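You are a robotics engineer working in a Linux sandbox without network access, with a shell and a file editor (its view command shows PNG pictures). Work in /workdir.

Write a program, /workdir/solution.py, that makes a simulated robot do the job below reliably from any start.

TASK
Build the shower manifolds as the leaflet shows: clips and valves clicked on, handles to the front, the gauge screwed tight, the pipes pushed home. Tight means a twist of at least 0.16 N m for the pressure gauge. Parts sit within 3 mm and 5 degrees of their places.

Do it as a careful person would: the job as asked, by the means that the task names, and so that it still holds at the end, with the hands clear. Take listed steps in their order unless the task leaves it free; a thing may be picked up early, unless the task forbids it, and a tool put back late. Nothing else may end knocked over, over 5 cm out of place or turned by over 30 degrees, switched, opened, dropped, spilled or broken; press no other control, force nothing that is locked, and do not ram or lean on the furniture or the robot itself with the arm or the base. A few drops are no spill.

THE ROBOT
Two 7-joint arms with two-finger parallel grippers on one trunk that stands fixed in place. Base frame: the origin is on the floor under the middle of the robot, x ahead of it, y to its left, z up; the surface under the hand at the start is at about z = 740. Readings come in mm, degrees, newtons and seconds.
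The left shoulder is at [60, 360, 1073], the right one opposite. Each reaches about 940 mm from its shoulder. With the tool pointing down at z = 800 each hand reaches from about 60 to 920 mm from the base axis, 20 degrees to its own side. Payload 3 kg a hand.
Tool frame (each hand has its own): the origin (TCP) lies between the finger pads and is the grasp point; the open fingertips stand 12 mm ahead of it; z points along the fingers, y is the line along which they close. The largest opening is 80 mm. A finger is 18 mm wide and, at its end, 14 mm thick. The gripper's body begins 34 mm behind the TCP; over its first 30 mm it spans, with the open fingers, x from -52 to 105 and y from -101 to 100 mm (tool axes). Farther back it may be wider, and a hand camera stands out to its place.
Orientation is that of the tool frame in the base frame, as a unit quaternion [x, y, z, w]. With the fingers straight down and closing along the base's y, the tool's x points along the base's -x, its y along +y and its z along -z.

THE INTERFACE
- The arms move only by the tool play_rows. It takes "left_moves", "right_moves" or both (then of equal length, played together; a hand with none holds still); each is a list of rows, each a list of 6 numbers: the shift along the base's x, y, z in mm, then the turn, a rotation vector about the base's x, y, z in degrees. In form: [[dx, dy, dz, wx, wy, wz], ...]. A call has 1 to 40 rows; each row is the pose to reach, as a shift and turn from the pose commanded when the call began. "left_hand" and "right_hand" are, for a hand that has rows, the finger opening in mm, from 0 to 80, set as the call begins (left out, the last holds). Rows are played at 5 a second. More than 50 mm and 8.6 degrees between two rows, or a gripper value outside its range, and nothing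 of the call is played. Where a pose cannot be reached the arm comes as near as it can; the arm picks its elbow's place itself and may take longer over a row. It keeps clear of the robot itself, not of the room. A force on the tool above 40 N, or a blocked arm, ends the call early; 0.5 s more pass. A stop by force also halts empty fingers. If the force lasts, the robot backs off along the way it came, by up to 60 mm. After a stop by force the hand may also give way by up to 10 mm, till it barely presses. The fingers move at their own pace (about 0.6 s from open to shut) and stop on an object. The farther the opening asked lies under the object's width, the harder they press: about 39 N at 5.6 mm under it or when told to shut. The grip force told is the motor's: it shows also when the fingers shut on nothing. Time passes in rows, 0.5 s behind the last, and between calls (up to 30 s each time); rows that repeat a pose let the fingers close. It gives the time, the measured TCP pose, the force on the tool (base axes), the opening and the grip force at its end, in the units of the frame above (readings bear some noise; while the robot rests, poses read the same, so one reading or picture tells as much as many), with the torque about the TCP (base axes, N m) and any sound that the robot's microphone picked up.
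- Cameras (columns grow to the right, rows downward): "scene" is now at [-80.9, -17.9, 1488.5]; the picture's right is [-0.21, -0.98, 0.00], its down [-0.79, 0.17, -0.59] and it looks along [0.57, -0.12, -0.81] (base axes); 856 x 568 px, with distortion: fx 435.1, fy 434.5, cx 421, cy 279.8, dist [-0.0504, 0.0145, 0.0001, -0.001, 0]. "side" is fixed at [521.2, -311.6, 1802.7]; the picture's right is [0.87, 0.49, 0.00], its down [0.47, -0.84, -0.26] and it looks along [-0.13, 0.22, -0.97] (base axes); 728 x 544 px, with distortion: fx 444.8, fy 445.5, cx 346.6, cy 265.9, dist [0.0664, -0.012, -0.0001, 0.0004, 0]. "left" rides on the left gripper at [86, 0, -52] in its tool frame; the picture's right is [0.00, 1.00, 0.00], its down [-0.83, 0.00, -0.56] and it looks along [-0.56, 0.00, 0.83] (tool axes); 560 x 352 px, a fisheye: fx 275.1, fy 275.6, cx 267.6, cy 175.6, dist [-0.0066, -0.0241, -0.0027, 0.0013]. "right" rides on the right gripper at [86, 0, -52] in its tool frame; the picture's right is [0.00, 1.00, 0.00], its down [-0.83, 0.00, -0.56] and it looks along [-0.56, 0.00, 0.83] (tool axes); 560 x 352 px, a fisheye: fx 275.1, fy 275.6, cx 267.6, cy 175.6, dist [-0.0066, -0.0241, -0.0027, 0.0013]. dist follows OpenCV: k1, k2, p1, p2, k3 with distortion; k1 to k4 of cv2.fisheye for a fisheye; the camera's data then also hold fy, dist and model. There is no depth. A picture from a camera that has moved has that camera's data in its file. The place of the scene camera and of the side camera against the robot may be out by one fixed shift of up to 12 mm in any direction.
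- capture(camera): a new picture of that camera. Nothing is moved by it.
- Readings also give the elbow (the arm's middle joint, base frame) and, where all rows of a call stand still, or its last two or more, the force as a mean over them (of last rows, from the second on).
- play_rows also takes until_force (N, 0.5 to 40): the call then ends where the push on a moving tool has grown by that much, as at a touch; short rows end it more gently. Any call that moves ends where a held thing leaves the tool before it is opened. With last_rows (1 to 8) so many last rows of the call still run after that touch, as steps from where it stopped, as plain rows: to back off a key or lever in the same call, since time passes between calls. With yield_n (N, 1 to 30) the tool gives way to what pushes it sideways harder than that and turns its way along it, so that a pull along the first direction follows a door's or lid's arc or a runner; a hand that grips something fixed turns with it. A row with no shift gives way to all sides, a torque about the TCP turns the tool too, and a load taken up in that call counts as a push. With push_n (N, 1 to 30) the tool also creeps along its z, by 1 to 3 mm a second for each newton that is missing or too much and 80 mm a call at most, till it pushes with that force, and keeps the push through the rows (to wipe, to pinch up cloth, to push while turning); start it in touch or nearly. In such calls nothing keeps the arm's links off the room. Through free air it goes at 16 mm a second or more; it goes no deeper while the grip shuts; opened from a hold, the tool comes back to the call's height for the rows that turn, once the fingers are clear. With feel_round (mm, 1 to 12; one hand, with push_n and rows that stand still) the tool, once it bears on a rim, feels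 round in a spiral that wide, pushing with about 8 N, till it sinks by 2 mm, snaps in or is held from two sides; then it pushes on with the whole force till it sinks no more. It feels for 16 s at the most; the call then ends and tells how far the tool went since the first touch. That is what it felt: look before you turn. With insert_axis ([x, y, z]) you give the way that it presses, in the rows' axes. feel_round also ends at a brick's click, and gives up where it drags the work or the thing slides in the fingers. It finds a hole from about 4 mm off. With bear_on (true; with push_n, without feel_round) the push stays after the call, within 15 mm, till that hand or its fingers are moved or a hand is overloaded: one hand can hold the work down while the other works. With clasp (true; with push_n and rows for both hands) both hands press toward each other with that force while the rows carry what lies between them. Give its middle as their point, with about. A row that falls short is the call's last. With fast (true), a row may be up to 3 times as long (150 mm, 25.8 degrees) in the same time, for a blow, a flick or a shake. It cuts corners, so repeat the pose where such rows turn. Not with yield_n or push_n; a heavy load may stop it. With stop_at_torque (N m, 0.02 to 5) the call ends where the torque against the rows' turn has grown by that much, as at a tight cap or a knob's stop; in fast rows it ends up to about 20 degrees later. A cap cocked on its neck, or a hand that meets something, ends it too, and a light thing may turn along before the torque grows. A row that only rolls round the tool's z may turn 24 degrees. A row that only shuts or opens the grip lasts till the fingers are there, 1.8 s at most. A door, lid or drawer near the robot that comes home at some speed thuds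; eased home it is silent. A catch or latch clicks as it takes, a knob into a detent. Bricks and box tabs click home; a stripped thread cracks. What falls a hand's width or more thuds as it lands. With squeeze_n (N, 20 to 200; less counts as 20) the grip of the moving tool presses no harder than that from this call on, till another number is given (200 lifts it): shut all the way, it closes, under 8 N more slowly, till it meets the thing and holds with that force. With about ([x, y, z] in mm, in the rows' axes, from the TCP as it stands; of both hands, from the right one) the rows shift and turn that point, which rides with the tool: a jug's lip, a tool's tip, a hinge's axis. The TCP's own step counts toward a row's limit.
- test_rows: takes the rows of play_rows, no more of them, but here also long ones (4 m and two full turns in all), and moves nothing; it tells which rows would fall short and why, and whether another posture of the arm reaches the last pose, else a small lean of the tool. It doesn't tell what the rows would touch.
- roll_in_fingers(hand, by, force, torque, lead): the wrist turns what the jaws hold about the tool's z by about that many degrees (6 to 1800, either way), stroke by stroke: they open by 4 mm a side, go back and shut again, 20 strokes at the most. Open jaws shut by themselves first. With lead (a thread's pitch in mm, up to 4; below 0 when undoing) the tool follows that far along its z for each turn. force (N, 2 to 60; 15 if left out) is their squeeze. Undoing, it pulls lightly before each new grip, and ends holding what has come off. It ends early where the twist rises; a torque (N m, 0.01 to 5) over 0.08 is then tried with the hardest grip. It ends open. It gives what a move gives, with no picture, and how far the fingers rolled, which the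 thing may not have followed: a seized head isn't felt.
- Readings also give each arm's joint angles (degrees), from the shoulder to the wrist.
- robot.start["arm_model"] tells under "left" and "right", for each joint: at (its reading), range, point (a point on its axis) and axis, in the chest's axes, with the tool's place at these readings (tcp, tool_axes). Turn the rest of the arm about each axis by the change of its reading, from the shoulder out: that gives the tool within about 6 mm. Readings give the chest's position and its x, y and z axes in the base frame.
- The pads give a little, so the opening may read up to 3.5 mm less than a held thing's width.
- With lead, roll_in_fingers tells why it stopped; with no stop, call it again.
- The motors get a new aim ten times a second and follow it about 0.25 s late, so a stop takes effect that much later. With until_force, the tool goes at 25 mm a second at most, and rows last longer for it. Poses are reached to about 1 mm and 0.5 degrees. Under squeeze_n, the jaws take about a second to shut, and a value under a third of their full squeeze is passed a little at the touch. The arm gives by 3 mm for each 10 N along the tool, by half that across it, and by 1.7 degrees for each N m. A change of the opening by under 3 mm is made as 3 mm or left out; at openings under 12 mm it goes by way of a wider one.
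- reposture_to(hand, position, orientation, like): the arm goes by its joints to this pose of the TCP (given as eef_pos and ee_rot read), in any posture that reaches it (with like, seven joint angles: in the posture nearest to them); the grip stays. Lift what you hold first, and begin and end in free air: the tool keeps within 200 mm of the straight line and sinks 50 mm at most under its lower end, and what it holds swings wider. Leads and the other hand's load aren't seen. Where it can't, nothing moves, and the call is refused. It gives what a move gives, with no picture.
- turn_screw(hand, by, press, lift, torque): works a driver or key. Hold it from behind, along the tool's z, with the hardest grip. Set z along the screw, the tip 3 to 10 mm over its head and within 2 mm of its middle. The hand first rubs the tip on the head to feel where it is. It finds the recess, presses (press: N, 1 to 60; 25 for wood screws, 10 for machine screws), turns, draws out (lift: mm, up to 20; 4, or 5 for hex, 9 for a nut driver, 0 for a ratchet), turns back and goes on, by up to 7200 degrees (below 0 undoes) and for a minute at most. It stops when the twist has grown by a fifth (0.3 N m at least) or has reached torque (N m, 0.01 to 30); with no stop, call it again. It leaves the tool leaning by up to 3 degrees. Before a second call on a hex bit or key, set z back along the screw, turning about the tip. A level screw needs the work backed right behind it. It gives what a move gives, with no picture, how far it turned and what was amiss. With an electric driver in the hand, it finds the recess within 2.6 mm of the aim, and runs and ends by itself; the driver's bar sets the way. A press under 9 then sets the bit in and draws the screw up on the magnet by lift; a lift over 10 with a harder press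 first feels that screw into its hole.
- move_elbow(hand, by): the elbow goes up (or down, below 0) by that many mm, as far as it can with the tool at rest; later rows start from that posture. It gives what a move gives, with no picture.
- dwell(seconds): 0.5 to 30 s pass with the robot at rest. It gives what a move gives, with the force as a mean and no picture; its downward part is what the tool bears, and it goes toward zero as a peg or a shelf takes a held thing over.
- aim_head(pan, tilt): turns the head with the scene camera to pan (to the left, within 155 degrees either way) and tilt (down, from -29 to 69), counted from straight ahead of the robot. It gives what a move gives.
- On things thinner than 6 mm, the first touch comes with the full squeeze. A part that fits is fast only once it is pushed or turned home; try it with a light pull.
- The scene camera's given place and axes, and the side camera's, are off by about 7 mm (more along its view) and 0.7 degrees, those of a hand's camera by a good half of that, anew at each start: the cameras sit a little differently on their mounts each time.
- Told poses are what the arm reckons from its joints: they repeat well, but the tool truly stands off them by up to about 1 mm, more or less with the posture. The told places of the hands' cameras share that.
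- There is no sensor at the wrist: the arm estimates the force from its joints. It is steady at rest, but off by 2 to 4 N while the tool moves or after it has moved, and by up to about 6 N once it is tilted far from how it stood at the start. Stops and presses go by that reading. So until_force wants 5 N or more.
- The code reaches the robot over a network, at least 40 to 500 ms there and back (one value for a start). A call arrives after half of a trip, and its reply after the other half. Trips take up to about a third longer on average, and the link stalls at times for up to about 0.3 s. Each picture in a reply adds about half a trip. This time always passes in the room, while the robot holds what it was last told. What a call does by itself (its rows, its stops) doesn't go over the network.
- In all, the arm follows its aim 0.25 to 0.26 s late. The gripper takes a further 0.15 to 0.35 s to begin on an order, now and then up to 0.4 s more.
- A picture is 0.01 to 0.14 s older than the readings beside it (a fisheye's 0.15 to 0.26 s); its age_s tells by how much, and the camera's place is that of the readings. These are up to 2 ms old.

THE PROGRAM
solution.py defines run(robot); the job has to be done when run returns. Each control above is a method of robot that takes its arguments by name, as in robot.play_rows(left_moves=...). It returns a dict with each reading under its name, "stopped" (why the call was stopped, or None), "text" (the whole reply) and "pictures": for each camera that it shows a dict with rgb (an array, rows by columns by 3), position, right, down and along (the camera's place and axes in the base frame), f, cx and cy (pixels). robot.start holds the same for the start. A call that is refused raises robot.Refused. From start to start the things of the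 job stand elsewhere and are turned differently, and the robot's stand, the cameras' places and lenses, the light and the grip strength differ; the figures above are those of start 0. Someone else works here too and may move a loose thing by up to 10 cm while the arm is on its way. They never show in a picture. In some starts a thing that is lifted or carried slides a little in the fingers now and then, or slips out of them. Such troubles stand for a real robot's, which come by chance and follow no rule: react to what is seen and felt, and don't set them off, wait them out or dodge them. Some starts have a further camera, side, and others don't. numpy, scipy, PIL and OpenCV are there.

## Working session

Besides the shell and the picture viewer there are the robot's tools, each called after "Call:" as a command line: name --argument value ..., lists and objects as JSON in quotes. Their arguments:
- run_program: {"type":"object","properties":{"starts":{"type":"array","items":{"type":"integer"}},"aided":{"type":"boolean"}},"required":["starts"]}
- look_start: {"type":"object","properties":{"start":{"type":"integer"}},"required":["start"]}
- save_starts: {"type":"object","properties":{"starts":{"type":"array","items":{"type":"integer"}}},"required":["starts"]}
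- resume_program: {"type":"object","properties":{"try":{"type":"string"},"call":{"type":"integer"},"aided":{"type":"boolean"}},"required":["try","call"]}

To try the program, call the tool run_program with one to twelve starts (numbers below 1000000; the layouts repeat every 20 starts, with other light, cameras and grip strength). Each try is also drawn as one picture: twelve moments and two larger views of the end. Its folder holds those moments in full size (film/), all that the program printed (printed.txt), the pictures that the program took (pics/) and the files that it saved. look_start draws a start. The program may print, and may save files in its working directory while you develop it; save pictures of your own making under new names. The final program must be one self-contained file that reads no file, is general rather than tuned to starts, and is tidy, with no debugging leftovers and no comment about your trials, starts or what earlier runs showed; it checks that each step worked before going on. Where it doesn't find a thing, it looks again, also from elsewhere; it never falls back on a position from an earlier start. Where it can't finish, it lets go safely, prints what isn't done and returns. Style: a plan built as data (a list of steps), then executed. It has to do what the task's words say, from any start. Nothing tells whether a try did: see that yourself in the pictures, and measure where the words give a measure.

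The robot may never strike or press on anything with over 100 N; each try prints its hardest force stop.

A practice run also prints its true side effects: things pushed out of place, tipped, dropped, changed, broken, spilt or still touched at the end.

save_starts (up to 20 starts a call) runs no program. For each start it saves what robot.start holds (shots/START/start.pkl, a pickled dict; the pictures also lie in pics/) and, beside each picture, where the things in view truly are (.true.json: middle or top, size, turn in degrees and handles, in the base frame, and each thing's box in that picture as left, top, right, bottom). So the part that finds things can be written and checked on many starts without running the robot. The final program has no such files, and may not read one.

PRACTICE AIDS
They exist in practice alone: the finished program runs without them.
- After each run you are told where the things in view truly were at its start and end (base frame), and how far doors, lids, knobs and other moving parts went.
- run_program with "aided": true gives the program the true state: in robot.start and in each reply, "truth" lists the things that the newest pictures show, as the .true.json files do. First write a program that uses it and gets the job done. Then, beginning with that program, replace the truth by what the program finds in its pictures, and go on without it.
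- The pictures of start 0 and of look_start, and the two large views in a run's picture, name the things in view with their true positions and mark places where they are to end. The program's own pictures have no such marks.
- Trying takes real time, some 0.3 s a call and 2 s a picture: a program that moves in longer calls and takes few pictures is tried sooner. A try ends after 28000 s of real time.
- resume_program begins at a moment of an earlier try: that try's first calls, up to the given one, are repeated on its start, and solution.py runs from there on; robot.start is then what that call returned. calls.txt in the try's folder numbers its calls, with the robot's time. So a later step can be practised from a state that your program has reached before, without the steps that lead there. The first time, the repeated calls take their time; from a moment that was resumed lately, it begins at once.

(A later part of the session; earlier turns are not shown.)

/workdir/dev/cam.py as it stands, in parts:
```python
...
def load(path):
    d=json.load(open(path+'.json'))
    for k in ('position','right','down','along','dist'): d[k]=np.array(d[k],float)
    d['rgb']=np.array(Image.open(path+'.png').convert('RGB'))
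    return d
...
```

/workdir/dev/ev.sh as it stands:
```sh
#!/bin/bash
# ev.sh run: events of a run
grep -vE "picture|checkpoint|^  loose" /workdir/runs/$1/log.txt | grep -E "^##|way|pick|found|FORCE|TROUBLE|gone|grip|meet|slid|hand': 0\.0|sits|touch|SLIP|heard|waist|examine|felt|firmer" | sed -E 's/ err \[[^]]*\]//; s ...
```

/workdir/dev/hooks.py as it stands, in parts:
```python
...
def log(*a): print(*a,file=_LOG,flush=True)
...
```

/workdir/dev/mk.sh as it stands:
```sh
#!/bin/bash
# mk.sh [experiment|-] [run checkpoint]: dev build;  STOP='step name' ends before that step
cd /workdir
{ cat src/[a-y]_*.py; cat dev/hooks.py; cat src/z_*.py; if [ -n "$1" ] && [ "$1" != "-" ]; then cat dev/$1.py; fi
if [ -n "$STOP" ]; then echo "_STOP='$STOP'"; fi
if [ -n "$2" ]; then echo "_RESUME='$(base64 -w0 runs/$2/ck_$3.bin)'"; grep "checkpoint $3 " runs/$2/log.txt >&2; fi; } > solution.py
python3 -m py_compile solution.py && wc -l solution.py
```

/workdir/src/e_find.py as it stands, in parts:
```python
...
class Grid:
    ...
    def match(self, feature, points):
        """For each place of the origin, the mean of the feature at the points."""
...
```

```bash
cd /workdir; cat dev/all.sh; nproc; dev/mk.sh - ; time dev/all.sh 31 1 0 1 2 3 4 5 6 7 2>&1 | tail -40 | cut -c1-220
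```

```text
#!/bin/bash
# all.sh seed troubles layouts...
export OMP_NUM_THREADS=1 OPENBLAS_NUM_THREADS=1; s=$1; t=$2; shift; shift
printf '%s\n' "$@" | xargs -P2 -I{} sh -c "timeout 400 python3 /workdir/dev/stub.py {} $s $t 2>&1 | tail -${TAIL:-8} | cut -c1-200 > /tmp/stub_out_{}; cat /tmp/stub_out_{}"
2
2274 solution.py
DROPPED clip [ 0.  0. -1.]
cold right clip: the clip slipped out of the fingers
MOVED clip
MOVED blue valve
blue valve 2: the fingers missed the blue valve
MOVED red pipe
red pipe 2: the red pipe is not where it was
layout 3 seed 31: bad [] sim 786 calls 336 real 54 aside 1 meet 3 felt 0 repost 0
MOVED blue pipe
MOVED red pipe
red pipe 2: the red pipe is not where it was
MOVED blue pipe
MOVED blue pipe
blue pipe 2: the fingers missed the blue pipe
SLID blue pipe
layout 4 seed 31: bad [] sim 802 calls 356 real 47 aside 2 meet 2 felt 0 repost 0
MOVED blue valve
blue valve 2: the fingers missed the blue valve
MOVED blue pipe
red pipe 1: a blue pipe is not where it was
MOVED blue pipe
blue pipe 1: the fingers missed the blue pipe
SLID blue pipe
layout 5 seed 31: bad [] sim 813 calls 363 real 48 aside 1 meet 3 felt 2 repost 0
hot right clip: the clip slipped out of the fingers
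MOVED clip
MOVED clip
gauge: the gauge is not where it was
SLID red valve
MOVED blue pipe
blue pipe 1: the blue pipe is not where it was
layout 6 seed 31: bad [] sim 805 calls 345 real 49 aside 1 meet 3 felt 0 repost 0
blue valve 2: the blue valve is not where it was
MOVED blue valve
MOVED blue valve
blue valve 2: the blue valve is not where it was
MOVED red pipe
red pipe 2: the red pipe is not where it was
SLID blue pipe
layout 7 seed 31: bad [] sim 1012 calls 451 real 61 aside 3 meet 7 felt 0 repost 0
real	3m28.017s
user	6m21.360s
sys	0m5.639s
```

```bash
cd /workdir; grep -h "^layout" /tmp/stub_out_[0-2]; cat dev/lg.sh
```

```text
layout 0 seed 31: bad [] sim 662 calls 284 real 40 aside 1 meet 1 felt 0 repost 0
layout 1 seed 31: bad [] sim 710 calls 310 real 43 aside 1 meet 1 felt 0 repost 0
layout 2 seed 31: bad [] sim 765 calls 335 real 45 aside 0 meet 3 felt 1 repost 1
#!/bin/bash
# lg.sh run [from] [to]: summary log (no moves);  M=1 with moves
sed -n "/${2:-.}/,/${3:-NEVERMATCH}/p" /workdir/runs/$1/log.txt | { if [ -z "$M" ]; then grep -vE '^  \[[0-9.]+\] [LR] at' | sed -E 's/^  \[[0-9.]+\] ([LR]) picture (p[0-9]+).*/\1\2/' ; else sed -E 's/ T \[[^]]*\]//; s/ off .*bias.*//'; fi; } | sed -E 's/ +/ /g; s/\[ /[/g; s/ \]/]/g; s/-0\.([] ])/0\1/g; s/([0-9])\.([] ])/\1\2/g' | cut -c1-${W:-150} | awk '/^[LR]p[0-9]+$/{printf "%s ",$0;next}{print}'
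```

Call:
run_program --starts '[300,301,302,303,304,305,306,307,308,309]' --aided false

```text
start 300: the program ran to its end; ended at 713 s after 360 calls; force stops 0; side effects: none; picture: runs/030_start300/film.png
truly, at the start (base frame, mm): hot manifold middle [460.0, 282.0, 785.0], turned 1.0 degrees; red pipe tail middle [553.0, -386.0, 797.0], turned -90.0 degrees; red pipe tail middle [553.0, -461.0, 797.0], turned -90.0 degrees; cold manifold middle [461.0, 201.0, 785.0], turned 1.0 degrees; blue pipe tail middle [478.0, -386.0, 797.0], turned -90.0 degrees; blue pipe tail middle [478.0, -461.0, 797.0], turned -90.0 degrees; blue pipe tail middle [479.0, -536.0, 797.0], turned -90.0 degrees; red push-fit valve middle [395.0, -387.0, 784.0], turned -90.0 degrees; red push-fit valve middle [395.0, -462.0, 784.0], turned -90.0 degrees; blue push-fit valve middle [315.0, -388.0, 784.0], turned -90.0 degrees; blue push-fit valve middle [315.0, -463.0, 784.0], turned -90.0 degrees; blue push-fit valve middle [316.0, -538.0, 784.0], turned -90.0 degrees; saddle clip middle [347.0, 122.0, 767.0], turned -89.0 degrees; saddle clip middle [427.0, 123.0, 767.0], turned -89.0 degrees; saddle clip middle [507.0, 124.0, 767.0], turned -89.0 degrees; saddle clip middle [599.0, 136.0, 760.0], turned -123.0 degrees
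truly, at the end (base frame, mm): hot manifold middle [505.0, -90.0, 784.0], turned -90.0 degrees; red pipe tail middle [506.0, -110.0, 876.0], turned -91.0 degrees; red pipe tail middle [506.0, -56.0, 876.0], turned -89.0 degrees; cold manifold middle [395.0, -89.0, 784.0], turned -90.0 degrees; blue pipe tail middle [396.0, -55.0, 876.0], turned -91.0 degrees; blue pipe tail middle [396.0, -110.0, 876.0], turned -89.0 degrees; blue pipe tail middle [396.0, -165.0, 876.0], turned -89.0 degrees; red push-fit valve middle [498.0, -111.0, 821.0], turned -91.0 degrees; red push-fit valve middle [497.0, -56.0, 821.0], turned -90.0 degrees; blue push-fit valve middle [388.0, -110.0, 821.0], turned -89.0 degrees; blue push-fit valve middle [388.0, -165.0, 821.0], turned -90.0 degrees; blue push-fit valve middle [388.0, -55.0, 821.0], turned -91.0 degrees; saddle clip middle [505.0, -18.0, 777.0], turned -90.0 degrees; saddle clip middle [395.0, -202.0, 777.0], turned -90.0 degrees; saddle clip middle [395.0, -18.0, 777.0], turned -90.0 degrees; saddle clip middle [505.0, -202.0, 777.0], turned 90.0 degrees

start 301: the program ran to its end; ended at 806 s after 415 calls; force stops 1, the hardest at 40 N; side effects: none; picture: runs/030_start301/film.png
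truly, at the start (base frame, mm): hot manifold middle [534.0, 238.0, 785.0], turned 0.0 degrees; red pipe tail middle [653.0, -405.0, 797.0], turned -92.0 degrees; red pipe tail middle [650.0, -480.0, 797.0], turned -92.0 degrees; cold manifold middle [534.0, 157.0, 785.0], turned 0.0 degrees; blue pipe tail middle [578.0, -403.0, 797.0], turned -92.0 degrees; blue pipe tail middle [575.0, -478.0, 797.0], turned -92.0 degrees; blue pipe tail middle [573.0, -553.0, 797.0], turned -92.0 degrees; red push-fit valve middle [495.0, -400.0, 784.0], turned -92.0 degrees; red push-fit valve middle [489.0, -470.0, 784.0], turned 45.0 degrees; blue push-fit valve middle [415.0, -397.0, 784.0], turned -92.0 degrees; blue push-fit valve middle [413.0, -472.0, 784.0], turned -92.0 degrees; blue push-fit valve middle [410.0, -547.0, 784.0], turned -92.0 degrees; saddle clip middle [444.0, 69.0, 760.0], turned 178.0 degrees; saddle clip middle [500.0, 80.0, 767.0], turned -90.0 degrees; saddle clip middle [580.0, 80.0, 767.0], turned -90.0 degrees; saddle clip middle [660.0, 80.0, 767.0], turned -90.0 degrees
truly, at the end (base frame, mm): hot manifold middle [605.0, -140.0, 784.0], turned -90.0 degrees; red pipe tail middle [605.0, -107.0, 876.0], turned -91.0 degrees; red pipe tail middle [605.0, -161.0, 876.0], turned -93.0 degrees; cold manifold middle [495.0, -140.0, 784.0], turned -90.0 degrees; blue pipe tail middle [495.0, -107.0, 876.0], turned -91.0 degrees; blue pipe tail middle [496.0, -217.0, 876.0], turned -91.0 degrees; blue pipe tail middle [495.0, -161.0, 876.0], turned -90.0 degrees; red push-fit valve middle [597.0, -106.0, 821.0], turned -90.0 degrees; red push-fit valve middle [597.0, -161.0, 821.0], turned -91.0 degrees; blue push-fit valve middle [488.0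, -106.0, 821.0], turned -90.0 degrees; blue push-fit valve middle [488.0, -161.0, 821.0], turned -91.0 degrees; blue push-fit valve middle [488.0, -216.0, 821.0], turned -90.0 degrees; saddle clip middle [495.0, -252.0, 777.0], turned 91.0 degrees; saddle clip middle [605.0, -68.0, 777.0], turned -90.0 degrees; saddle clip middle [495.0, -68.0, 777.0], turned -90.0 degrees; saddle clip middle [605.0, -252.0, 777.0], turned -90.0 degrees

start 302: the program ran to its end; ended at 761 s after 450 calls; force stops 0; side effects: none; picture: runs/030_start302/film.png
truly, at the start (base frame, mm): hot manifold middle [558.0, 373.0, 785.0], turned 1.0 degrees; red pipe tail middle [643.0, -262.0, 797.0], turned -90.0 degrees; red pipe tail middle [643.0, -337.0, 797.0], turned -90.0 degrees; cold manifold middle [559.0, 292.0, 785.0], turned 1.0 degrees; blue pipe tail middle [568.0, -262.0, 797.0], turned -90.0 degrees; blue pipe tail middle [568.0, -337.0, 797.0], turned -90.0 degrees; blue pipe tail middle [568.0, -412.0, 797.0], turned -90.0 degrees; red push-fit valve middle [486.0, -261.0, 784.0], turned -90.0 degrees; red push-fit valve middle [486.0, -336.0, 784.0], turned -90.0 degrees; blue push-fit valve middle [406.0, -261.0, 784.0], turned -90.0 degrees; blue push-fit valve middle [406.0, -336.0, 784.0], turned -90.0 degrees; blue push-fit valve middle [405.0, -411.0, 784.0], turned -90.0 degrees; saddle clip middle [460.0, 214.0, 760.0], turned 88.0 degrees; saddle clip middle [526.0, 215.0, 767.0], turned -89.0 degrees; saddle clip middle [606.0, 215.0, 767.0], turned -89.0 degrees; saddle clip middle [702.0, 207.0, 760.0], turned -5.0 degrees
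truly, at the end (base frame, mm): hot manifold middle [605.0, 11.0, 784.0], turned -90.0 degrees; red pipe tail middle [605.0, 45.0, 876.0], turned -89.0 degrees; red pipe tail middle [606.0, -10.0, 876.0], turned -90.0 degrees; cold manifold middle [495.0, 9.0, 784.0], turned -90.0 degrees; blue pipe tail middle [495.0, 43.0, 876.0], turned -89.0 degrees; blue pipe tail middle [496.0, -66.0, 876.0], turned -88.0 degrees; blue pipe tail middle [496.0, -11.0, 876.0], turned -91.0 degrees; red push-fit valve middle [597.0, 45.0, 821.0], turned -91.0 degrees; red push-fit valve middle [597.0, -10.0, 821.0], turned -90.0 degrees; blue push-fit valve middle [488.0, 44.0, 821.0], turned -91.0 degrees; blue push-fit valve middle [488.0, -11.0, 821.0], turned -91.0 degrees; blue push-fit valve middle [488.0, -67.0, 821.0], turned -89.0 degrees; saddle clip middle [605.0, 82.0, 777.0], turned 90.0 degrees; saddle clip middle [495.0, 82.0, 777.0], turned 90.0 degrees; saddle clip middle [605.0, -102.0, 777.0], turned -90.0 degrees; saddle clip middle [495.0, -102.0, 777.0], turned 90.0 degrees
cold left clip: the clip slipped out of the fingers
blue valve 2: the blue valve slipped out of the fingers

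start 303: the program ran to its end; ended at 669 s after 382 calls; force stops 2, the hardest at 40 N; side effects: none; picture: runs/030_start303/film.png
truly, at the start (base frame, mm): hot manifold middle [434.0, 238.0, 785.0], turned 0.0 degrees; red pipe tail middle [538.0, -410.0, 797.0], turned -89.0 degrees; red pipe tail middle [539.0, -485.0, 797.0], turned -89.0 degrees; cold manifold middle [434.0, 157.0, 785.0], turned 0.0 degrees; blue pipe tail middle [463.0, -410.0, 797.0], turned -89.0 degrees; blue pipe tail middle [464.0, -485.0, 797.0], turned -89.0 degrees; blue pipe tail middle [465.0, -560.0, 797.0], turned -89.0 degrees; red push-fit valve middle [381.0, -411.0, 784.0], turned -89.0 degrees; red push-fit valve middle [381.0, -486.0, 784.0], turned -89.0 degrees; blue push-fit valve middle [301.0, -412.0, 784.0], turned -89.0 degrees; blue push-fit valve middle [284.0, -463.0, 763.0], turned 124.0 degrees; blue push-fit valve middle [302.0, -562.0, 784.0], turned -89.0 degrees; saddle clip middle [320.0, 80.0, 767.0], turned -90.0 degrees; saddle clip middle [388.0, 67.0, 760.0], turned 117.0 degrees; saddle clip middle [480.0, 80.0, 767.0], turned -90.0 degrees; saddle clip middle [560.0, 80.0, 767.0], turned -90.0 degrees
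truly, at the end (base frame, mm): hot manifold middle [506.0, -140.0, 784.0], turned -90.0 degrees; red pipe tail middle [506.0, -106.0, 876.0], turned -89.0 degrees; red pipe tail middle [506.0, -161.0, 876.0], turned -90.0 degrees; cold manifold middle [396.0, -140.0, 784.0], turned -90.0 degrees; blue pipe tail middle [395.0, -106.0, 876.0], turned -88.0 degrees; blue pipe tail middle [397.0, -217.0, 876.0], turned -89.0 degrees; blue pipe tail middle [396.0, -162.0, 876.0], turned -90.0 degrees; red push-fit valve middle [498.0, -161.0, 821.0], turned -90.0 degrees; red push-fit valve middle [498.0, -106.0, 821.0], turned -91.0 degrees; blue push-fit valve middle [388.0, -161.0, 821.0], turned -91.0 degrees; blue push-fit valve middle [388.0, -216.0, 821.0], turned -89.0 degrees; blue push-fit valve middle [388.0, -106.0, 821.0], turned -90.0 degrees; saddle clip middle [505.0, -68.0, 777.0], turned -90.0 degrees; saddle clip middle [505.0, -252.0, 777.0], turned 90.0 degrees; saddle clip middle [395.0, -68.0, 777.0], turned -90.0 degrees; saddle clip middle [395.0, -252.0, 777.0], turned -90.0 degrees

start 304: the program ran to its end; ended at 751 s after 423 calls; force stops 0; side effects: none; picture: runs/030_start304/film.png
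truly, at the start (base frame, mm): hot manifold middle [476.0, 429.0, 785.0], turned -1.0 degrees; red pipe tail middle [605.0, -253.0, 797.0], turned -96.0 degrees; red pipe tail middle [597.0, -328.0, 797.0], turned -96.0 degrees; cold manifold middle [474.0, 348.0, 785.0], turned -1.0 degrees; blue pipe tail middle [530.0, -246.0, 797.0], turned -96.0 degrees; blue pipe tail middle [522.0, -321.0, 797.0], turned -96.0 degrees; blue pipe tail middle [515.0, -395.0, 797.0], turned -96.0 degrees; red push-fit valve middle [424.0, -255.0, 763.0], turned -134.0 degrees; red push-fit valve middle [440.0, -313.0, 784.0], turned -96.0 degrees; blue push-fit valve middle [368.0, -230.0, 784.0], turned -96.0 degrees; blue push-fit valve middle [361.0, -305.0, 784.0], turned -96.0 degrees; blue push-fit valve middle [353.0, -379.0, 784.0], turned -96.0 degrees; saddle clip middle [374.0, 274.0, 760.0], turned 146.0 degrees; saddle clip middle [439.0, 272.0, 767.0], turned -91.0 degrees; saddle clip middle [519.0, 271.0, 767.0], turned -91.0 degrees; saddle clip middle [599.0, 269.0, 767.0], turned -91.0 degrees
truly, at the end (base frame, mm): hot manifold middle [555.0, 62.0, 784.0], turned -90.0 degrees; red pipe tail middle [555.0, 96.0, 876.0], turned -94.0 degrees; red pipe tail middle [555.0, 41.0, 876.0], turned -97.0 degrees; cold manifold middle [445.0, 60.0, 784.0], turned -90.0 degrees; blue pipe tail middle [444.0, -16.0, 876.0], turned -94.0 degrees; blue pipe tail middle [446.0, 94.0, 876.0], turned -95.0 degrees; blue pipe tail middle [445.0, 38.0, 876.0], turned -95.0 degrees; red push-fit valve middle [547.0, 41.0, 821.0], turned -91.0 degrees; red push-fit valve middle [547.0, 96.0, 821.0], turned -90.0 degrees; blue push-fit valve middle [437.0, 94.0, 821.0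], turned -91.0 degrees; blue push-fit valve middle [437.0, 39.0, 821.0], turned -89.0 degrees; blue push-fit valve middle [437.0, -16.0, 821.0], turned -90.0 degrees; saddle clip middle [555.0, -52.0, 777.0], turned -90.0 degrees; saddle clip middle [445.0, 132.0, 777.0], turned -90.0 degrees; saddle clip middle [555.0, 132.0, 777.0], turned -90.0 degrees; saddle clip middle [445.0, -52.0, 777.0], turned -90.0 degrees
red valve 2: the red valve lies too close to something for that grip

start 305: the program ran to its end; ended at 820 s after 421 calls; force stops 0; side effects: none; picture: runs/030_start305/film.png
truly, at the start (base frame, mm): hot manifold middle [534.0, 388.0, 785.0], turned 0.0 degrees; red pipe tail middle [634.0, -236.0, 797.0], turned -89.0 degrees; red pipe tail middle [635.0, -311.0, 797.0], turned -89.0 degrees; cold manifold middle [534.0, 307.0, 785.0], turned 0.0 degrees; blue pipe tail middle [559.0, -237.0, 797.0], turned -89.0 degrees; blue pipe tail middle [560.0, -312.0, 797.0], turned -89.0 degrees; blue pipe tail middle [561.0, -387.0, 797.0], turned -89.0 degrees; red push-fit valve middle [476.0, -237.0, 784.0], turned -89.0 degrees; red push-fit valve middle [477.0, -312.0, 784.0], turned -89.0 degrees; blue push-fit valve middle [396.0, -238.0, 784.0], turned -89.0 degrees; blue push-fit valve middle [397.0, -313.0, 784.0], turned -89.0 degrees; blue push-fit valve middle [389.0, -429.0, 759.0], turned -90.0 degrees; saddle clip middle [424.0, 215.0, 760.0], turned -169.0 degrees; saddle clip middle [500.0, 230.0, 767.0], turned -90.0 degrees; saddle clip middle [580.0, 230.0, 767.0], turned -90.0 degrees; saddle clip middle [675.0, 217.0, 760.0], turned 144.0 degrees
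truly, at the end (base frame, mm): hot manifold middle [605.0, 10.0, 784.0], turned -90.0 degrees; red pipe tail middle [606.0, 44.0, 876.0], turned -90.0 degrees; red pipe tail middle [605.0, -10.0, 876.0], turned -89.0 degrees; cold manifold middle [495.0, 11.0, 784.0], turned -90.0 degrees; blue pipe tail middle [495.0, -10.0, 876.0], turned -90.0 degrees; blue pipe tail middle [496.0, -66.0, 876.0], turned -90.0 degrees; blue pipe tail middle [495.0, 45.0, 876.0], turned -90.0 degrees; red push-fit valve middle [597.0, 44.0, 821.0], turned -90.0 degrees; red push-fit valve middle [597.0, -11.0, 821.0], turned -88.0 degrees; blue push-fit valve middle [487.0, 45.0, 821.0], turned -91.0 degrees; blue push-fit valve middle [487.0, -10.0, 821.0], turned -91.0 degrees; blue push-fit valve middle [487.0, -65.0, 821.0], turned -89.0 degrees; saddle clip middle [495.0, -102.0, 777.0], turned 90.0 degrees; saddle clip middle [605.0, 82.0, 777.0], turned -91.0 degrees; saddle clip middle [495.0, 82.0, 777.0], turned -90.0 degrees; saddle clip middle [605.0, -102.0, 777.0], turned 90.0 degrees

start 306: the program ran to its end; ended at 748 s after 444 calls; force stops 0; side effects: none; picture: runs/030_start306/film.png
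truly, at the start (base frame, mm): hot manifold middle [511.0, 229.0, 785.0], turned 2.0 degrees; red pipe tail middle [652.0, -425.0, 797.0], turned -88.0 degrees; red pipe tail middle [655.0, -500.0, 797.0], turned -88.0 degrees; cold manifold middle [514.0, 148.0, 785.0], turned 2.0 degrees; blue pipe tail middle [577.0, -428.0, 797.0], turned -88.0 degrees; blue pipe tail middle [580.0, -503.0, 797.0], turned -88.0 degrees; blue pipe tail middle [582.0, -578.0, 797.0], turned -88.0 degrees; red push-fit valve middle [494.0, -431.0, 784.0], turned -88.0 degrees; red push-fit valve middle [497.0, -506.0, 784.0], turned -88.0 degrees; blue push-fit valve middle [414.0, -433.0, 784.0], turned -88.0 degrees; blue push-fit valve middle [417.0, -508.0, 784.0], turned -88.0 degrees; blue push-fit valve middle [420.0, -583.0, 784.0], turned -88.0 degrees; saddle clip middle [402.0, 67.0, 767.0], turned -88.0 degrees; saddle clip middle [501.0, 63.0, 760.0], turned -65.0 degrees; saddle clip middle [580.0, 60.0, 760.0], turned -155.0 degrees; saddle clip middle [642.0, 75.0, 767.0], turned -88.0 degrees
truly, at the end (base frame, mm): hot manifold middle [606.0, -140.0, 784.0], turned -90.0 degrees; red pipe tail middle [606.0, -162.0, 876.0], turned -89.0 degrees; red pipe tail middle [605.0, -106.0, 876.0], turned -90.0 degrees; cold manifold middle [495.0, -140.0, 784.0], turned -90.0 degrees; blue pipe tail middle [496.0, -106.0, 876.0], turned -89.0 degrees; blue pipe tail middle [495.0, -162.0, 876.0], turned -89.0 degrees; blue pipe tail middle [497.0, -216.0, 876.0], turned -121.0 degrees; red push-fit valve middle [598.0, -106.0, 821.0], turned -90.0 degrees; red push-fit valve middle [598.0, -161.0, 821.0], turned -90.0 degrees; blue push-fit valve middle [487.0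, -106.0, 821.0], turned -91.0 degrees; blue push-fit valve middle [488.0, -216.0, 821.0], turned -90.0 degrees; blue push-fit valve middle [487.0, -161.0, 821.0], turned -90.0 degrees; saddle clip middle [495.0, -68.0, 777.0], turned -90.0 degrees; saddle clip middle [495.0, -252.0, 777.0], turned 90.0 degrees; saddle clip middle [605.0, -252.0, 777.0], turned 90.0 degrees; saddle clip middle [605.0, -68.0, 777.0], turned -90.0 degrees
red valve 2: the red valve slipped out of the fingers
blue pipe 3: the blue pipe slipped out of the fingers

start 307: the program ran to its end; ended at 806 s after 447 calls; force stops 0; side effects: none; picture: runs/030_start307/film.png
truly, at the start (base frame, mm): hot manifold middle [445.0, 280.0, 785.0], turned 0.0 degrees; red pipe tail middle [534.0, -383.0, 797.0], turned -89.0 degrees; red pipe tail middle [535.0, -458.0, 797.0], turned -89.0 degrees; cold manifold middle [445.0, 199.0, 785.0], turned 0.0 degrees; blue pipe tail middle [459.0, -384.0, 797.0], turned -89.0 degrees; blue pipe tail middle [460.0, -459.0, 797.0], turned -89.0 degrees; blue pipe tail middle [461.0, -534.0, 797.0], turned -89.0 degrees; red push-fit valve middle [376.0, -386.0, 784.0], turned -89.0 degrees; red push-fit valve middle [386.0, -487.0, 764.0], turned 86.0 degrees; blue push-fit valve middle [325.0, -411.0, 763.0], turned -57.0 degrees; blue push-fit valve middle [297.0, -462.0, 784.0], turned -89.0 degrees; blue push-fit valve middle [299.0, -537.0, 784.0], turned -89.0 degrees; saddle clip middle [350.0, 132.0, 760.0], turned -113.0 degrees; saddle clip middle [426.0, 117.0, 760.0], turned -10.0 degrees; saddle clip middle [489.0, 140.0, 760.0], turned -173.0 degrees; saddle clip middle [571.0, 122.0, 767.0], turned -90.0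 degrees
truly, at the end (base frame, mm): hot manifold middle [505.0, -89.0, 784.0], turned -90.0 degrees; red pipe tail middle [506.0, -55.0, 876.0], turned -88.0 degrees; red pipe tail middle [506.0, -111.0, 876.0], turned -90.0 degrees; cold manifold middle [395.0, -90.0, 784.0], turned -90.0 degrees; blue pipe tail middle [396.0, -166.0, 876.0], turned -88.0 degrees; blue pipe tail middle [395.0, -111.0, 876.0], turned -89.0 degrees; blue pipe tail middle [396.0, -56.0, 876.0], turned -88.0 degrees; red push-fit valve middle [498.0, -55.0, 821.0], turned -90.0 degrees; red push-fit valve middle [498.0, -110.0, 821.0], turned -91.0 degrees; blue push-fit valve middle [388.0, -166.0, 821.0], turned -89.0 degrees; blue push-fit valve middle [388.0, -111.0, 821.0], turned -89.0 degrees; blue push-fit valve middle [388.0, -56.0, 821.0], turned -89.0 degrees; saddle clip middle [395.0, -18.0, 777.0], turned 89.0 degrees; saddle clip middle [395.0, -202.0, 777.0], turned 90.0 degrees; saddle clip middle [505.0, -18.0, 777.0], turned 90.0 degrees; saddle clip middle [505.0, -202.0, 777.0], turned 90.0 degrees

start 308: the program ran to its end; ended at 831 s after 471 calls; force stops 0; side effects: none; picture: runs/030_start308/film.png
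truly, at the start (base frame, mm): hot manifold middle [470.0, 431.0, 785.0], turned 1.0 degrees; red pipe tail middle [603.0, -220.0, 797.0], turned -95.0 degrees; red pipe tail middle [597.0, -295.0, 797.0], turned -95.0 degrees; cold manifold middle [472.0, 350.0, 785.0], turned 1.0 degrees; blue pipe tail middle [529.0, -214.0, 797.0], turned -95.0 degrees; blue pipe tail middle [522.0, -288.0, 797.0], turned -95.0 degrees; blue pipe tail middle [516.0, -363.0, 797.0], turned -95.0 degrees; red push-fit valve middle [446.0, -207.0, 784.0], turned -95.0 degrees; red push-fit valve middle [440.0, -281.0, 784.0], turned -95.0 degrees; blue push-fit valve middle [366.0, -200.0, 784.0], turned -95.0 degrees; blue push-fit valve middle [341.0, -265.0, 763.0], turned 158.0 degrees; blue push-fit valve middle [354.0, -349.0, 784.0], turned -95.0 degrees; saddle clip middle [360.0, 270.0, 767.0], turned -89.0 degrees; saddle clip middle [440.0, 272.0, 767.0], turned -89.0 degrees; saddle clip middle [516.0, 291.0, 760.0], turned 57.0 degrees; saddle clip middle [600.0, 275.0, 767.0], turned -89.0 degrees
truly, at the end (base frame, mm): hot manifold middle [555.0, 60.0, 784.0], turned -90.0 degrees; red pipe tail middle [556.0, 39.0, 876.0], turned -92.0 degrees; red pipe tail middle [556.0, 94.0, 876.0], turned -92.0 degrees; cold manifold middle [445.0, 60.0, 784.0], turned -90.0 degrees; blue pipe tail middle [447.0, 94.0, 876.0], turned -93.0 degrees; blue pipe tail middle [446.0, -17.0, 876.0], turned -93.0 degrees; blue pipe tail middle [446.0, 38.0, 876.0], turned -93.0 degrees; red push-fit valve middle [547.0, 94.0, 821.0], turned -91.0 degrees; red push-fit valve middle [547.0, 39.0, 821.0], turned -91.0 degrees; blue push-fit valve middle [438.0, 94.0, 821.0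], turned -90.0 degrees; blue push-fit valve middle [438.0, -16.0, 821.0], turned -88.0 degrees; blue push-fit valve middle [438.0, 39.0, 821.0], turned -89.0 degrees; saddle clip middle [555.0, 132.0, 777.0], turned -90.0 degrees; saddle clip middle [445.0, 132.0, 777.0], turned -90.0 degrees; saddle clip middle [555.0, -52.0, 777.0], turned 90.0 degrees; saddle clip middle [445.0, -52.0, 777.0], turned 90.0 degrees
hot left clip: the clip is not where it was

start 309: the program ran to its end; ended at 776 s after 431 calls; force stops 0; side effects: none; picture: runs/030_start309/film.png
truly, at the start (base frame, mm): hot manifold middle [468.0, 378.0, 785.0], turned 2.0 degrees; red pipe tail middle [604.0, -293.0, 797.0], turned -94.0 degrees; red pipe tail middle [599.0, -368.0, 797.0], turned -94.0 degrees; cold manifold middle [471.0, 297.0, 785.0], turned 2.0 degrees; blue pipe tail middle [530.0, -288.0, 797.0], turned -94.0 degrees; blue pipe tail middle [524.0, -362.0, 797.0], turned -94.0 degrees; blue pipe tail middle [518.0, -437.0, 797.0], turned -94.0 degrees; red push-fit valve middle [447.0, -281.0, 784.0], turned -94.0 degrees; red push-fit valve middle [441.0, -356.0, 784.0], turned -94.0 degrees; blue push-fit valve middle [367.0, -275.0, 784.0], turned -94.0 degrees; blue push-fit valve middle [386.0, -318.0, 763.0], turned 43.0 degrees; blue push-fit valve middle [356.0, -425.0, 784.0], turned -94.0 degrees; saddle clip middle [359.0, 216.0, 767.0], turned -88.0 degrees; saddle clip middle [439.0, 219.0, 767.0], turned -88.0 degrees; saddle clip middle [519.0, 222.0, 767.0], turned -88.0 degrees; saddle clip middle [599.0, 225.0, 767.0], turned -88.0 degrees
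truly, at the end (base frame, mm): hot manifold middle [555.0, 10.0, 784.0], turned -90.0 degrees; red pipe tail middle [556.0, 45.0, 876.0], turned -92.0 degrees; red pipe tail middle [556.0, -10.0, 876.0], turned -93.0 degrees; cold manifold middle [445.0, 10.0, 784.0], turned -90.0 degrees; blue pipe tail middle [446.0, -11.0, 876.0], turned -93.0 degrees; blue pipe tail middle [446.0, -67.0, 876.0], turned -94.0 degrees; blue pipe tail middle [446.0, 44.0, 876.0], turned -93.0 degrees; red push-fit valve middle [547.0, 44.0, 821.0], turned -90.0 degrees; red push-fit valve middle [547.0, -11.0, 821.0], turned -90.0 degrees; blue push-fit valve middle [437.0, 44.0, 821.0], turned -90.0 degrees; blue push-fit valve middle [437.0, -66.0, 821.0], turned -89.0 degrees; blue push-fit valve middle [437.0, -11.0, 821.0], turned -89.0 degrees; saddle clip middle [445.0, -102.0, 777.0], turned -90.0 degrees; saddle clip middle [445.0, 82.0, 777.0], turned -90.0 degrees; saddle clip middle [555.0, -102.0, 777.0], turned 90.0 degrees; saddle clip middle [555.0, 82.0, 777.0], turned -91.0 degrees
cold manifold: a clip is not where it was
```

```bash
cd /workdir; cat > dev/sum.sh <<'E'
#!/bin/bash
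# sum.sh NNN: one line per start: gauge rolls, gauge fit, counts
for r in /workdir/runs/$1_start*; do L=$r/log.txt
echo "$(basename $r) rolls $(grep -oE "fingers rolled: [-0-9]+|stopped: the twist" $L | sed 's/fingers rolled: //; s/stopped: the twist/T/' | tr '\n' ' ')| $(grep 'sits gauge' $L | tail -1 | tr -s ' ' | cut -c12-50) | felt $(grep -c '^  felt' $L) firmer $(grep -c '^  firmer' $L) aside $(grep -c ASIDE $L) meet $(grep -c '^  meet' $L) pop $(grep -c 'heard.*pop' $L) thud $(grep -c 'heard.*thud' $L) repost $(grep -c "'reposture'" $L) $(grep checkpoint $L | tail -1 | grep -oE 'real.*')"
done
E
chmod +x dev/sum.sh; dev/sum.sh 030; grep "sits hot manifold" runs/030_start304/log.txt; dev/ev.sh 030_start304 | sed -n '/## red valve 2/,/## blue valve 1/p' | cut -c1-150
```

```text
030_start300 rolls 1050 388 T 1 T |  0.87 [ 0.7 0.3 -0.5] [ 1.2 -0.7 -0.1] | felt 0 firmer 0 aside 1 meet 1 pop 0 thud 0 repost 0 real 989 cpu 30
030_start301 rolls 1050 389 T 1 T |  0.82 [ 0.5 0.3 -0.4] [ 1.5 -0.4 -0. ] | felt 1 firmer 3 aside 1 meet 1 pop 0 thud 0 repost 0 real 1105 cpu 34
030_start302 rolls 970 466 T 2 T |  0.92 [ 0.6 0.1 -1. ] [ 0.2 -0.5 -0.1] | felt 0 firmer 1 aside 1 meet 3 pop 0 thud 0 repost 0 real 1130 cpu 40
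030_start303 rolls 1050 389 T 2 T |  0.85 [ 0.6 0.1 -0.4] [ 1.1 -0.7 -0. ] | felt 1 firmer 1 aside 1 meet 2 pop 0 thud 0 repost 0 real 967 cpu 31
030_start304 rolls 1030 390 T 1 T |  0.91 [ 0.2 0.3 -1.5] [ 0.4 -0.3 -0.1] | felt 1 firmer 0 aside 2 meet 2 pop 0 thud 0 repost 0 real 1046 cpu 34
030_start305 rolls 1040 379 T 2 T |  0.88 [0.4 0.1 0. ] [ 1.3 -0.6 -0.1] | felt 0 firmer 0 aside 2 meet 3 pop 0 thud 0 repost 0 real 1167 cpu 35
030_start306 rolls 1040 389 T 2 T |  0.9 [ 0.2 -0.6 -0.2] [ 0.6 -0.2 -0.1] | felt 2 firmer 2 aside 1 meet 2 pop 0 thud 1 repost 0 real 1117 cpu 39
030_start307 rolls 980 465 T 2 T |  0.91 [ 0.4 0.4 -1. ] [ 1. -0.4 0. ] | felt 1 firmer 0 aside 2 meet 5 pop 0 thud 0 repost 0 real 1149 cpu 40
030_start308 rolls 1030 414 T 1 T |  0.89 [ 0.1 0. -0.5] [ 1.3 -0.6 -0. ] | felt 1 firmer 1 aside 1 meet 2 pop 0 thud 0 repost 0 real 1210 cpu 40
030_start309 rolls 1030 389 T 1 T |  0.89 [0.5 0.4 0.4] [ 1.7 -0.5 -0.1] | felt 2 firmer 4 aside 2 meet 1 pop 0 thud 0 repost 1 real 1136 cpu 52
  sits hot manifold 0.8 [ 0.6 -0.1 -0.5] [ 0.1 -0.1  0.1]
  sits hot manifold 0.9 [-0.7  1.1 -1.2] [1.5 0.2 0.3]
  sits hot manifold 0.88 [-1.   1.  -1.3] [1.5 0.4 0.4]
## red valve 2
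 examine 0.78 [ 429.1 -251.8 764.5] [ 0.2 1. -0. ]
 waist 0.84
 way ASIDE blue pipe 23 right right [ 521.3 -322.1 797. ] [ 589.7 -402.6 752.3] None
 pick blue pipe 0.98 [-0.3 0.7 -0.1] [ 0.1 -0.2 0. ] hold [ 0. 0. 78.] [ 46.6 -173.9 -0. ] 0
 [430.7] R at [ 520.6 -321.3 830.8] ypr [ 0.2 -0.1 30.1] F [-0.3 1. 1. ] T [-0.06, -0.21, 0.05] op 15.3 g 31.0 {'right_hand': 0.0} 
 grip 0.92 [ 0.2 -0.1 0.5 0.2 -0.2 0. 0. 0. ]
 [436.6] R at [ 590.3 -403.4 830.7] ypr [ 0.1 -0.1 29.8] F [-0.5 1.2 2.5] T [-0.14, -0.28, -0.04] op 15.3 g 31.3 {'until_force': 6} 11 (right hand): F
 way mount red valve 178 right left [ 427.8 -250.5 764.4] [553.9 38.2 788.2] [463.8 -23. 848.9]
 pick red valve 0.87 [-0.1 0.1 0.3] [ 2.3 -2.2 0.3] hold [ 1.4 -5.8 2. ] [-86.5 56.1 86.7] 33
!! TROUBLE red valve 2 the red valve lies too close to something for that grip
## red valve 2
 way mount red valve 202 right left [ 427.8 -250.4 764.7] [553.9 38.2 788.2] [463.7 -22.9 848.8]
 pick red valve 0.86 [-0.2 0.8 0.3] [0.1 0.1 0. ] hold [ 1.7 -5.5 2. ] [-88.7 54.1 88.9] 33
 [449.4] R at [ 448.9 -270.5 770.9] ypr [ 5. 11.9 135.3] F [0. 0. 0.7] T [-0.06, -0.34, -0.06] op 24.8 g 30.9 {'right_hand': 0.0} 
 meet 0.89 [-1. 0.8 -1. ] [ 0.2 -0. 1. ]
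 [462.2] L at [474.2 18.8 885.1] ypr [-42.2 6.9 17.3] F [-0.1 -3. -0.9] T [0.23, 0.27, 0.02] op 25.5 g 31.2 {'left_hand': 0.0} 
 grip 0.84 [ 0. -0.1 0.4 0. 1.4 -0. -0.5 0. ]
 touch 22.0
 felt [ 0.7 2.3 15.3]
 sits red valve 2 0.33 [0.3 0.3 5. ] [-3. -2.5 -1.2]
 sits red valve 2 0.85 [-0.6 0.4 13.5] [-4.4 -1.3 -0. ]
 [502.4] L at [553.5 37.9 889.2] ypr [ 0. 0.2 -30. ] F [ 0.4 -0.9 -1.2] T [0.31, 0.17, 0.08] op 0.0 g 23.9 {'left_hand': 0.0} 
 [504.5] L at [554.3 36.9 877.5] ypr [ 0. 0.2 -30.1] F [ 0.1 -0.5 -1.5] T [0.16, 0.04, 0.1] op 0.0 g 24.1 {'until_force': 7} 7 (left hand): FORCE 
 [508.2] L at [556.7 34.2 863.6] ypr [ -0.2 -0.8 -30. ] F [-0.4 -0.5 2.5] T [0.13, 0.21, 0.11] op 0.0 g 24.3 {'until_force': 30} 15 (left hand): FORCE
 sits red valve 2 0.88 [-0.4 -0.1 -0.5] [-0. 0.2 -1.6]
## blue valve 1
```

```bash
cd /workdir; sed -n '/touch 22.0/,/sits red valve 2 0.33/p' runs/030_start304/log.txt | sed -E 's/ q \[[^]]*\]//' | tr -s ' ' | cut -c1-250; grep -h "pushed" runs/030_*/log.txt | awk '{k=($2>3?"high":"home") " clicks " $3; c[k]++} END{for(k in c) print k,c[k]}'; grep -h -B7 "pushed" runs/030_*/log.txt | grep "felt" | tr -s ' '
```

```text
 touch 22.0
 [486.4] L at [554.5 41.1 861.8] ypr [ 5.5 -11.9 44.8] err [ 0.4 0. -6.7] F [-1.5 -2.4 -1.2] T [0.26, 0.05, -0.08] op 25.5 g 31.5 {'push_n': 11, 'feel_round': 3, 'insert_axis': [0, 0, -1]} ['left hand out of reach, approached as far as the arm can: r
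 felt [ 0.7 2.3 15.3]
 [487.9] L at [554.5 41.3 866.8] ypr [ 5.7 -12. 44.8] err [ 0. 0.2 -1.2] F [-0.4 -1.9 -2.6] T [0.43, -0.03, -0.07] op 25.5 g 31.0 
 [488.9] L at [554.9 41.2 868.5] ypr [ 5.7 -12. 45.3] err [0.8 1.3 1.7] F [-0.7 -2.2 -2.8] T [0.47, -0.11, -0.04] op 25.5 g 31.2 
 [490.9] L at [555.1 42. 859.7] ypr [ 4.9 -11.7 44.9] err [ 1. 2.1 36.1] F [ 0.8 -4.3 1.4] T [0.16, 0.23, 0.28] op 25.5 g 31.4 {'until_force': 26} ['left hand out of reach, approached as far as the arm can: row 7 (row 7: joint 1, 7 at its end (1 is a
 pushed 13.2 0
 [492.1] L at [555.3 42.4 857.6] ypr [ 5.4 -11.8 44.8] err [ 0.2 0.4 -2.1] F [-0.5 -2.6 -0.8] T [0.36, 0.05, 0.11] op 38.8 g 0.0 {'left_hand': 38.4} 
 [493.5] L at [556.2 43.1 901. ] ypr [ 5.4 -11.8 44.8] err [ 0.9 0.7 -1.6] F [ 0.3 -1.8 -1.6] T [0.35, 0.03, -0.03] op 38.8 g 0.0 
 [493.5] L picture p057 off [ 0.5 0.3 -1.9] bias [-0.9 -1.3 -1.3]
 base 0.78 100 [-0.7 0.9 -0.1 0.1]
 sits red valve 2 0.33 [0.3 0.3 5. ] [-3. -2.5 -1.2]
high clicks 0 8
home clicks 0 51
home clicks 1 82
 felt [0.2 0.5 6.6]
 felt [ 1.3 -0.3 7.3]
 felt [ 0.7 2.3 15.3]
 felt [-0.1 0.4 6.8]
 felt [1.6 0.2 6.6]
 felt [0.3 1.2 1.4]
 felt [-0.1 0.2 6.5]
 felt [0.9 0.2 6.1]
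```

```bash
cd /workdir; for r in runs/030_*; do awk -v r=$r '/^## /{n=$0} /^  touch/{t=$2} /^  pushed/ && $2>3 {print r,n,"touch",t,$0; print prev} {prev=$0}' $r/log.txt; done | sed -E 's/ T \[[^]]*\]//; s/stopped in row//' | tr -s ' ' | cut -c1-260; grep -c "out of reach" runs/030_*/log.txt
```

```text
runs/030_start301 ## red valve 1 touch 12.1 pushed 5.4 0
 [451.9] R at [ 609.2 -104.9 852.2] ypr [ 0.2 -0.9 15.8] err [ 2.8 0.2 26.6] F [-0.6 -1.4 2.9] op 25.5 g 30.9 q [ 10 28 15 116 -12 37 17] {'until_force': 26} 13 (right hand): FORCE 
runs/030_start301 ## blue valve 1 touch 11.3 pushed 6.1 0
 [521.5] R at [ 497.8 -104.1 852.4] ypr [ 0.5 0. 30. ] err [ 1.8 0.9 27.4] F [-1.1 0.6 2. ] op 24.9 g 31.4 q [ 0 17 29 136 -16 30 11] {'until_force': 26} 11 (right hand): FORCE ['stops so far: 1, the hardest at 40 N']
runs/030_start301 ## blue valve 2 touch 18.4 pushed 6.2 0
 [577.1] R at [ 497.8 -158.9 854.5] ypr [-0.2 -0.1 29.5] err [ 1.5 0.9 28.5] F [0.5 0.8 2.6] op 24.9 g 30.7 q [ -3 13 26 141 -13 28 4] {'until_force': 26} 11 (right hand): FORCE ['stops so far: 1, the hardest at 40 N']
runs/030_start303 ## red valve 1 touch 19.6 pushed 7.0 0
 [385.4] R at [ 508.6 -106.4 853.2] ypr [ 0.3 -0.2 15.6] err [ 2.1 1. 28.1] F [-1.5 -0.1 4.2] op 25.5 g 39.1 q [ 21 16 8 135 -4 29 17] {'until_force': 26} 12 (right hand): FORCE 
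runs/030_start304 ## red valve 2 touch 22.0 pushed 13.2 0
 [490.9] L at [555.1 42. 859.7] ypr [ 4.9 -11.7 44.9] err [ 1. 2.1 36.1] F [ 0.8 -4.3 1.4] op 25.5 g 31.4 q [ 164 -40 -125 116 -59 53 119] {'until_force': 26} ['left hand out of reach, approached as far as the arm can: row 7 (row 7: joint 1, 7 at its end (1 is
runs/030_start305 ## blue valve 2 touch 11.6 pushed 5.2 0
 [559.4] R at [497.5 -8.8 851.5] ypr [ 0.1 -0.2 29.7] err [ 0.9 1. 26.4] F [0. 3.4 0.8] op 24.8 g 43.5 q [ 20 23 18 125 -13 34 18] {'until_force': 26} 12 (right hand): FORCE 
runs/030_start306 ## blue valve 1 touch 18.5 pushed 6.4 0
 [522.0] R at [ 499.2 -106.3 853.2] ypr [ 0.1 -0.2 29.9] err [ 1.2 1.1 27.5] F [1.4 1.3 1.7] op 24.8 g 41.1 q [ 34 15 -3 136 2 29 -1] {'until_force': 26} 11 (right hand): FORCE 
runs/030_start308 ## red valve 2 touch 19.6 pushed 7.5 0
 [462.6] R at [556.6 40.4 853.9] ypr [ 0.3 0. 37.4] err [ 1.9 0.8 29.6] F [0.3 1.2 1.4] op 25.1 g 43.7 q [ 24 33 16 107 -12 42 9] {'until_force': 26} 12 (right hand): FORCE 
runs/030_start300/log.txt:0
runs/030_start301/log.txt:0
runs/030_start302/log.txt:0
runs/030_start303/log.txt:0
runs/030_start304/log.txt:3
runs/030_start305/log.txt:0
runs/030_start306/log.txt:0
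runs/030_start307/log.txt:0
runs/030_start308/log.txt:0
runs/030_start309/log.txt:0
```

```bash
cd /workdir; grep -E "^  \[[0-9.]+\] L at" runs/030_start304/log.txt | sed -E 's/ err .* q / q /; s/\{.*//; s/\[.left hand out.*/OUT/' | tr -s ' ' | awk 'NR%1==0' | sed -n '/^ \[3[0-9][0-9]\./,$p' | cut -c1-110 | head -32; python3 - <<'E'
import glob,re,numpy as np
for f in sorted(glob.glob('/workdir/runs/0[23][0-9]_*/log.txt')):
    Q={'L':[],'R':[]}; out=0
    for l in open(f):
        m=re.match(r'  \[[0-9.]+\] ([LR]) at .* q \[([^]]*)\]',l)
        if m: Q[m.group(1)].append([int(x) for x in m.group(2).split()]); out+='out of reach' in l
    s=''
    for k,q in Q.items():
        if q:
            q=np.abs(np.array(q)); 
            if q[:,0].max()>100 or q[:,2].max()>90 or out: s+=f' {k} q1 {q[:,0].max()} q3 {q[:,2].max()} q5 {q[:,4].max()}'
    if s: print(f.split('/')[3],s,'out',out)
E
```

```text
021_start47  L q1 83 q3 131 q5 54 out 0
022_start100  L q1 144 q3 143 q5 74 R q1 102 q3 76 q5 97 out 1
022_start101  L q1 132 q3 138 q5 43 R q1 82 q3 73 q5 86 out 1
022_start102  L q1 132 q3 139 q5 77 R q1 164 q3 133 q5 92 out 1
022_start104  L q1 93 q3 70 q5 84 R q1 140 q3 140 q5 98 out 1
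022_start106  L q1 132 q3 146 q5 102 R q1 82 q3 73 q5 89 out 1
022_start109  L q1 74 q3 55 q5 70 R q1 97 q3 74 q5 94 out 1
022_start111  L q1 142 q3 146 q5 62 R q1 147 q3 117 q5 96 out 1
022_start112  L q1 34 q3 28 q5 30 R q1 95 q3 73 q5 74 out 1
022_start113  L q1 49 q3 38 q5 70 R q1 96 q3 72 q5 111 out 1
022_start114  L q1 132 q3 138 q5 31 R q1 91 q3 75 q5 83 out 1
024_start203  L q1 133 q3 139 q5 101 out 0
024_start205  L q1 141 q3 157 q5 91 R q1 120 q3 121 q5 120 out 0
024_start207  L q1 137 q3 146 q5 98 R q1 155 q3 142 q5 94 out 0
024_start208  L q1 144 q3 140 q5 32 out 0
024_start215  L q1 136 q3 130 q5 98 R q1 162 q3 137 q5 93 out 0
024_start216  L q1 98 q3 131 q5 71 out 0
027_start217  L q1 140 q3 140 q5 56 out 0
028_start217  L q1 107 q3 146 q5 69 out 0
029_start219  L q1 138 q3 127 q5 33 out 0
030_start300  L q1 144 q3 146 q5 44 R q1 98 q3 137 q5 99 out 0
030_start301  L q1 131 q3 145 q5 41 out 0
030_start302  L q1 111 q3 102 q5 77 R q1 164 q3 131 q5 98 out 0
030_start303  L q1 138 q3 145 q5 62 out 0
030_start304  L q1 164 q3 127 q5 87 R q1 141 q3 140 q5 98 out 3
030_start305  L q1 140 q3 156 q5 92 R q1 109 q3 81 q5 121 out 0
030_start306  L q1 106 q3 113 q5 81 out 0
030_start307  L q1 136 q3 149 q5 102 R q1 164 q3 141 q5 92 out 0
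030_start308  L q1 144 q3 140 q5 49 out 0
```

```bash
cd /workdir; grep -E "^  \[[0-9.]+\] L at" runs/030_start304/log.txt | sed -E 's/ err .* q / q /; s/\{.*//; s/\[.left hand out.*/OUT/' | tr -s ' ' | awk -F'[][]' '$2>255 && $2<510' | cut -c1-110 | awk 'NR<4||NR>9' | head -30; grep -m1 "out of reach" runs/030_start304/log.txt | grep -o "out of reach.*" | cut -c1-500; python3 - <<'E'
import pickle,glob
s=pickle.load(open(sorted(glob.glob('/workdir/shots/*/start.pkl'))[0],'rb')); print(s['arm_model']['left']['range'],s['arm_model']['left']['axis'])
E
```

```text
 [458.3] L at [474.3 49.8 920.2] ypr [-42.8 6.6 16.6] q [ 139 -19 -106 142 61 22 -10] 
 [461.2] L at [474.1 18.7 885. ] ypr [-42.2 7.1 17.3] q [ 151 -30 -114 138 58 12 -8] 
 [462.2] L at [474.2 18.8 885.1] ypr [-42.2 6.9 17.3] q [ 151 -30 -114 138 58 12 -8] 
 [492.1] L at [555.3 42.4 857.6] ypr [ 5.4 -11.8 44.8] q [ 164 -40 -126 116 -59 53 119] 
 [493.5] L at [556.2 43.1 901. ] ypr [ 5.4 -11.8 44.8] q [ 160 -36 -121 116 -55 56 116] 
 [496.3] L at [547.4 38.3 936.8] ypr [ 0.5 10. -0.2] q [ 150 -49 -107 108 -43 71 60] 
 [499.5] L at [552.1 45.5 935.2] ypr [ 6. 8.6 -70. ] q [ 151 -54 -102 108 -58 80 -2] 
 [502.4] L at [553.5 37.9 889.2] ypr [ 0. 0.2 -30. ] q [ 149 -53 -108 114 -59 62 39] 
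 [504.5] L at [554.3 36.9 877.5] ypr [ 0. 0.2 -30.1] q [ 150 -53 -110 114 -60 61 39] 
 [508.2] L at [556.7 34.2 863.6] ypr [ -0.2 -0.8 -30. ] q [ 151 -54 -112 114 -62 59 40] 
 [509.6] L at [557. 34.5 907.8] ypr [ -0.2 -0.8 -30. ] q [ 148 -51 -107 114 -58 62 38] 
out of reach, approached as far as the arm can: row 5 (row 5: joint 1, 7 at its end (1 is at the shoulder); short by 5.0 mm and 1.0 degrees)']
[[-164.0, 164.0], [-99.0, 99.0], [-164.0, 164.0], [6.0, 174.0], [-164.0, 164.0], [-33.0, 179.0], [-209.0, 119.0]] [[0.0, 0.0, -1.0], [0.3165, 0.9486, 0.0], [-0.2903, 0.0968, -0.952], [0.3532, 0.9355, -0.0125], [-0.8042, 0.3104, 0.5069], [0.3599, 0.933, -0.0002], [-0.0003, 0.0004, 1.0]]
```

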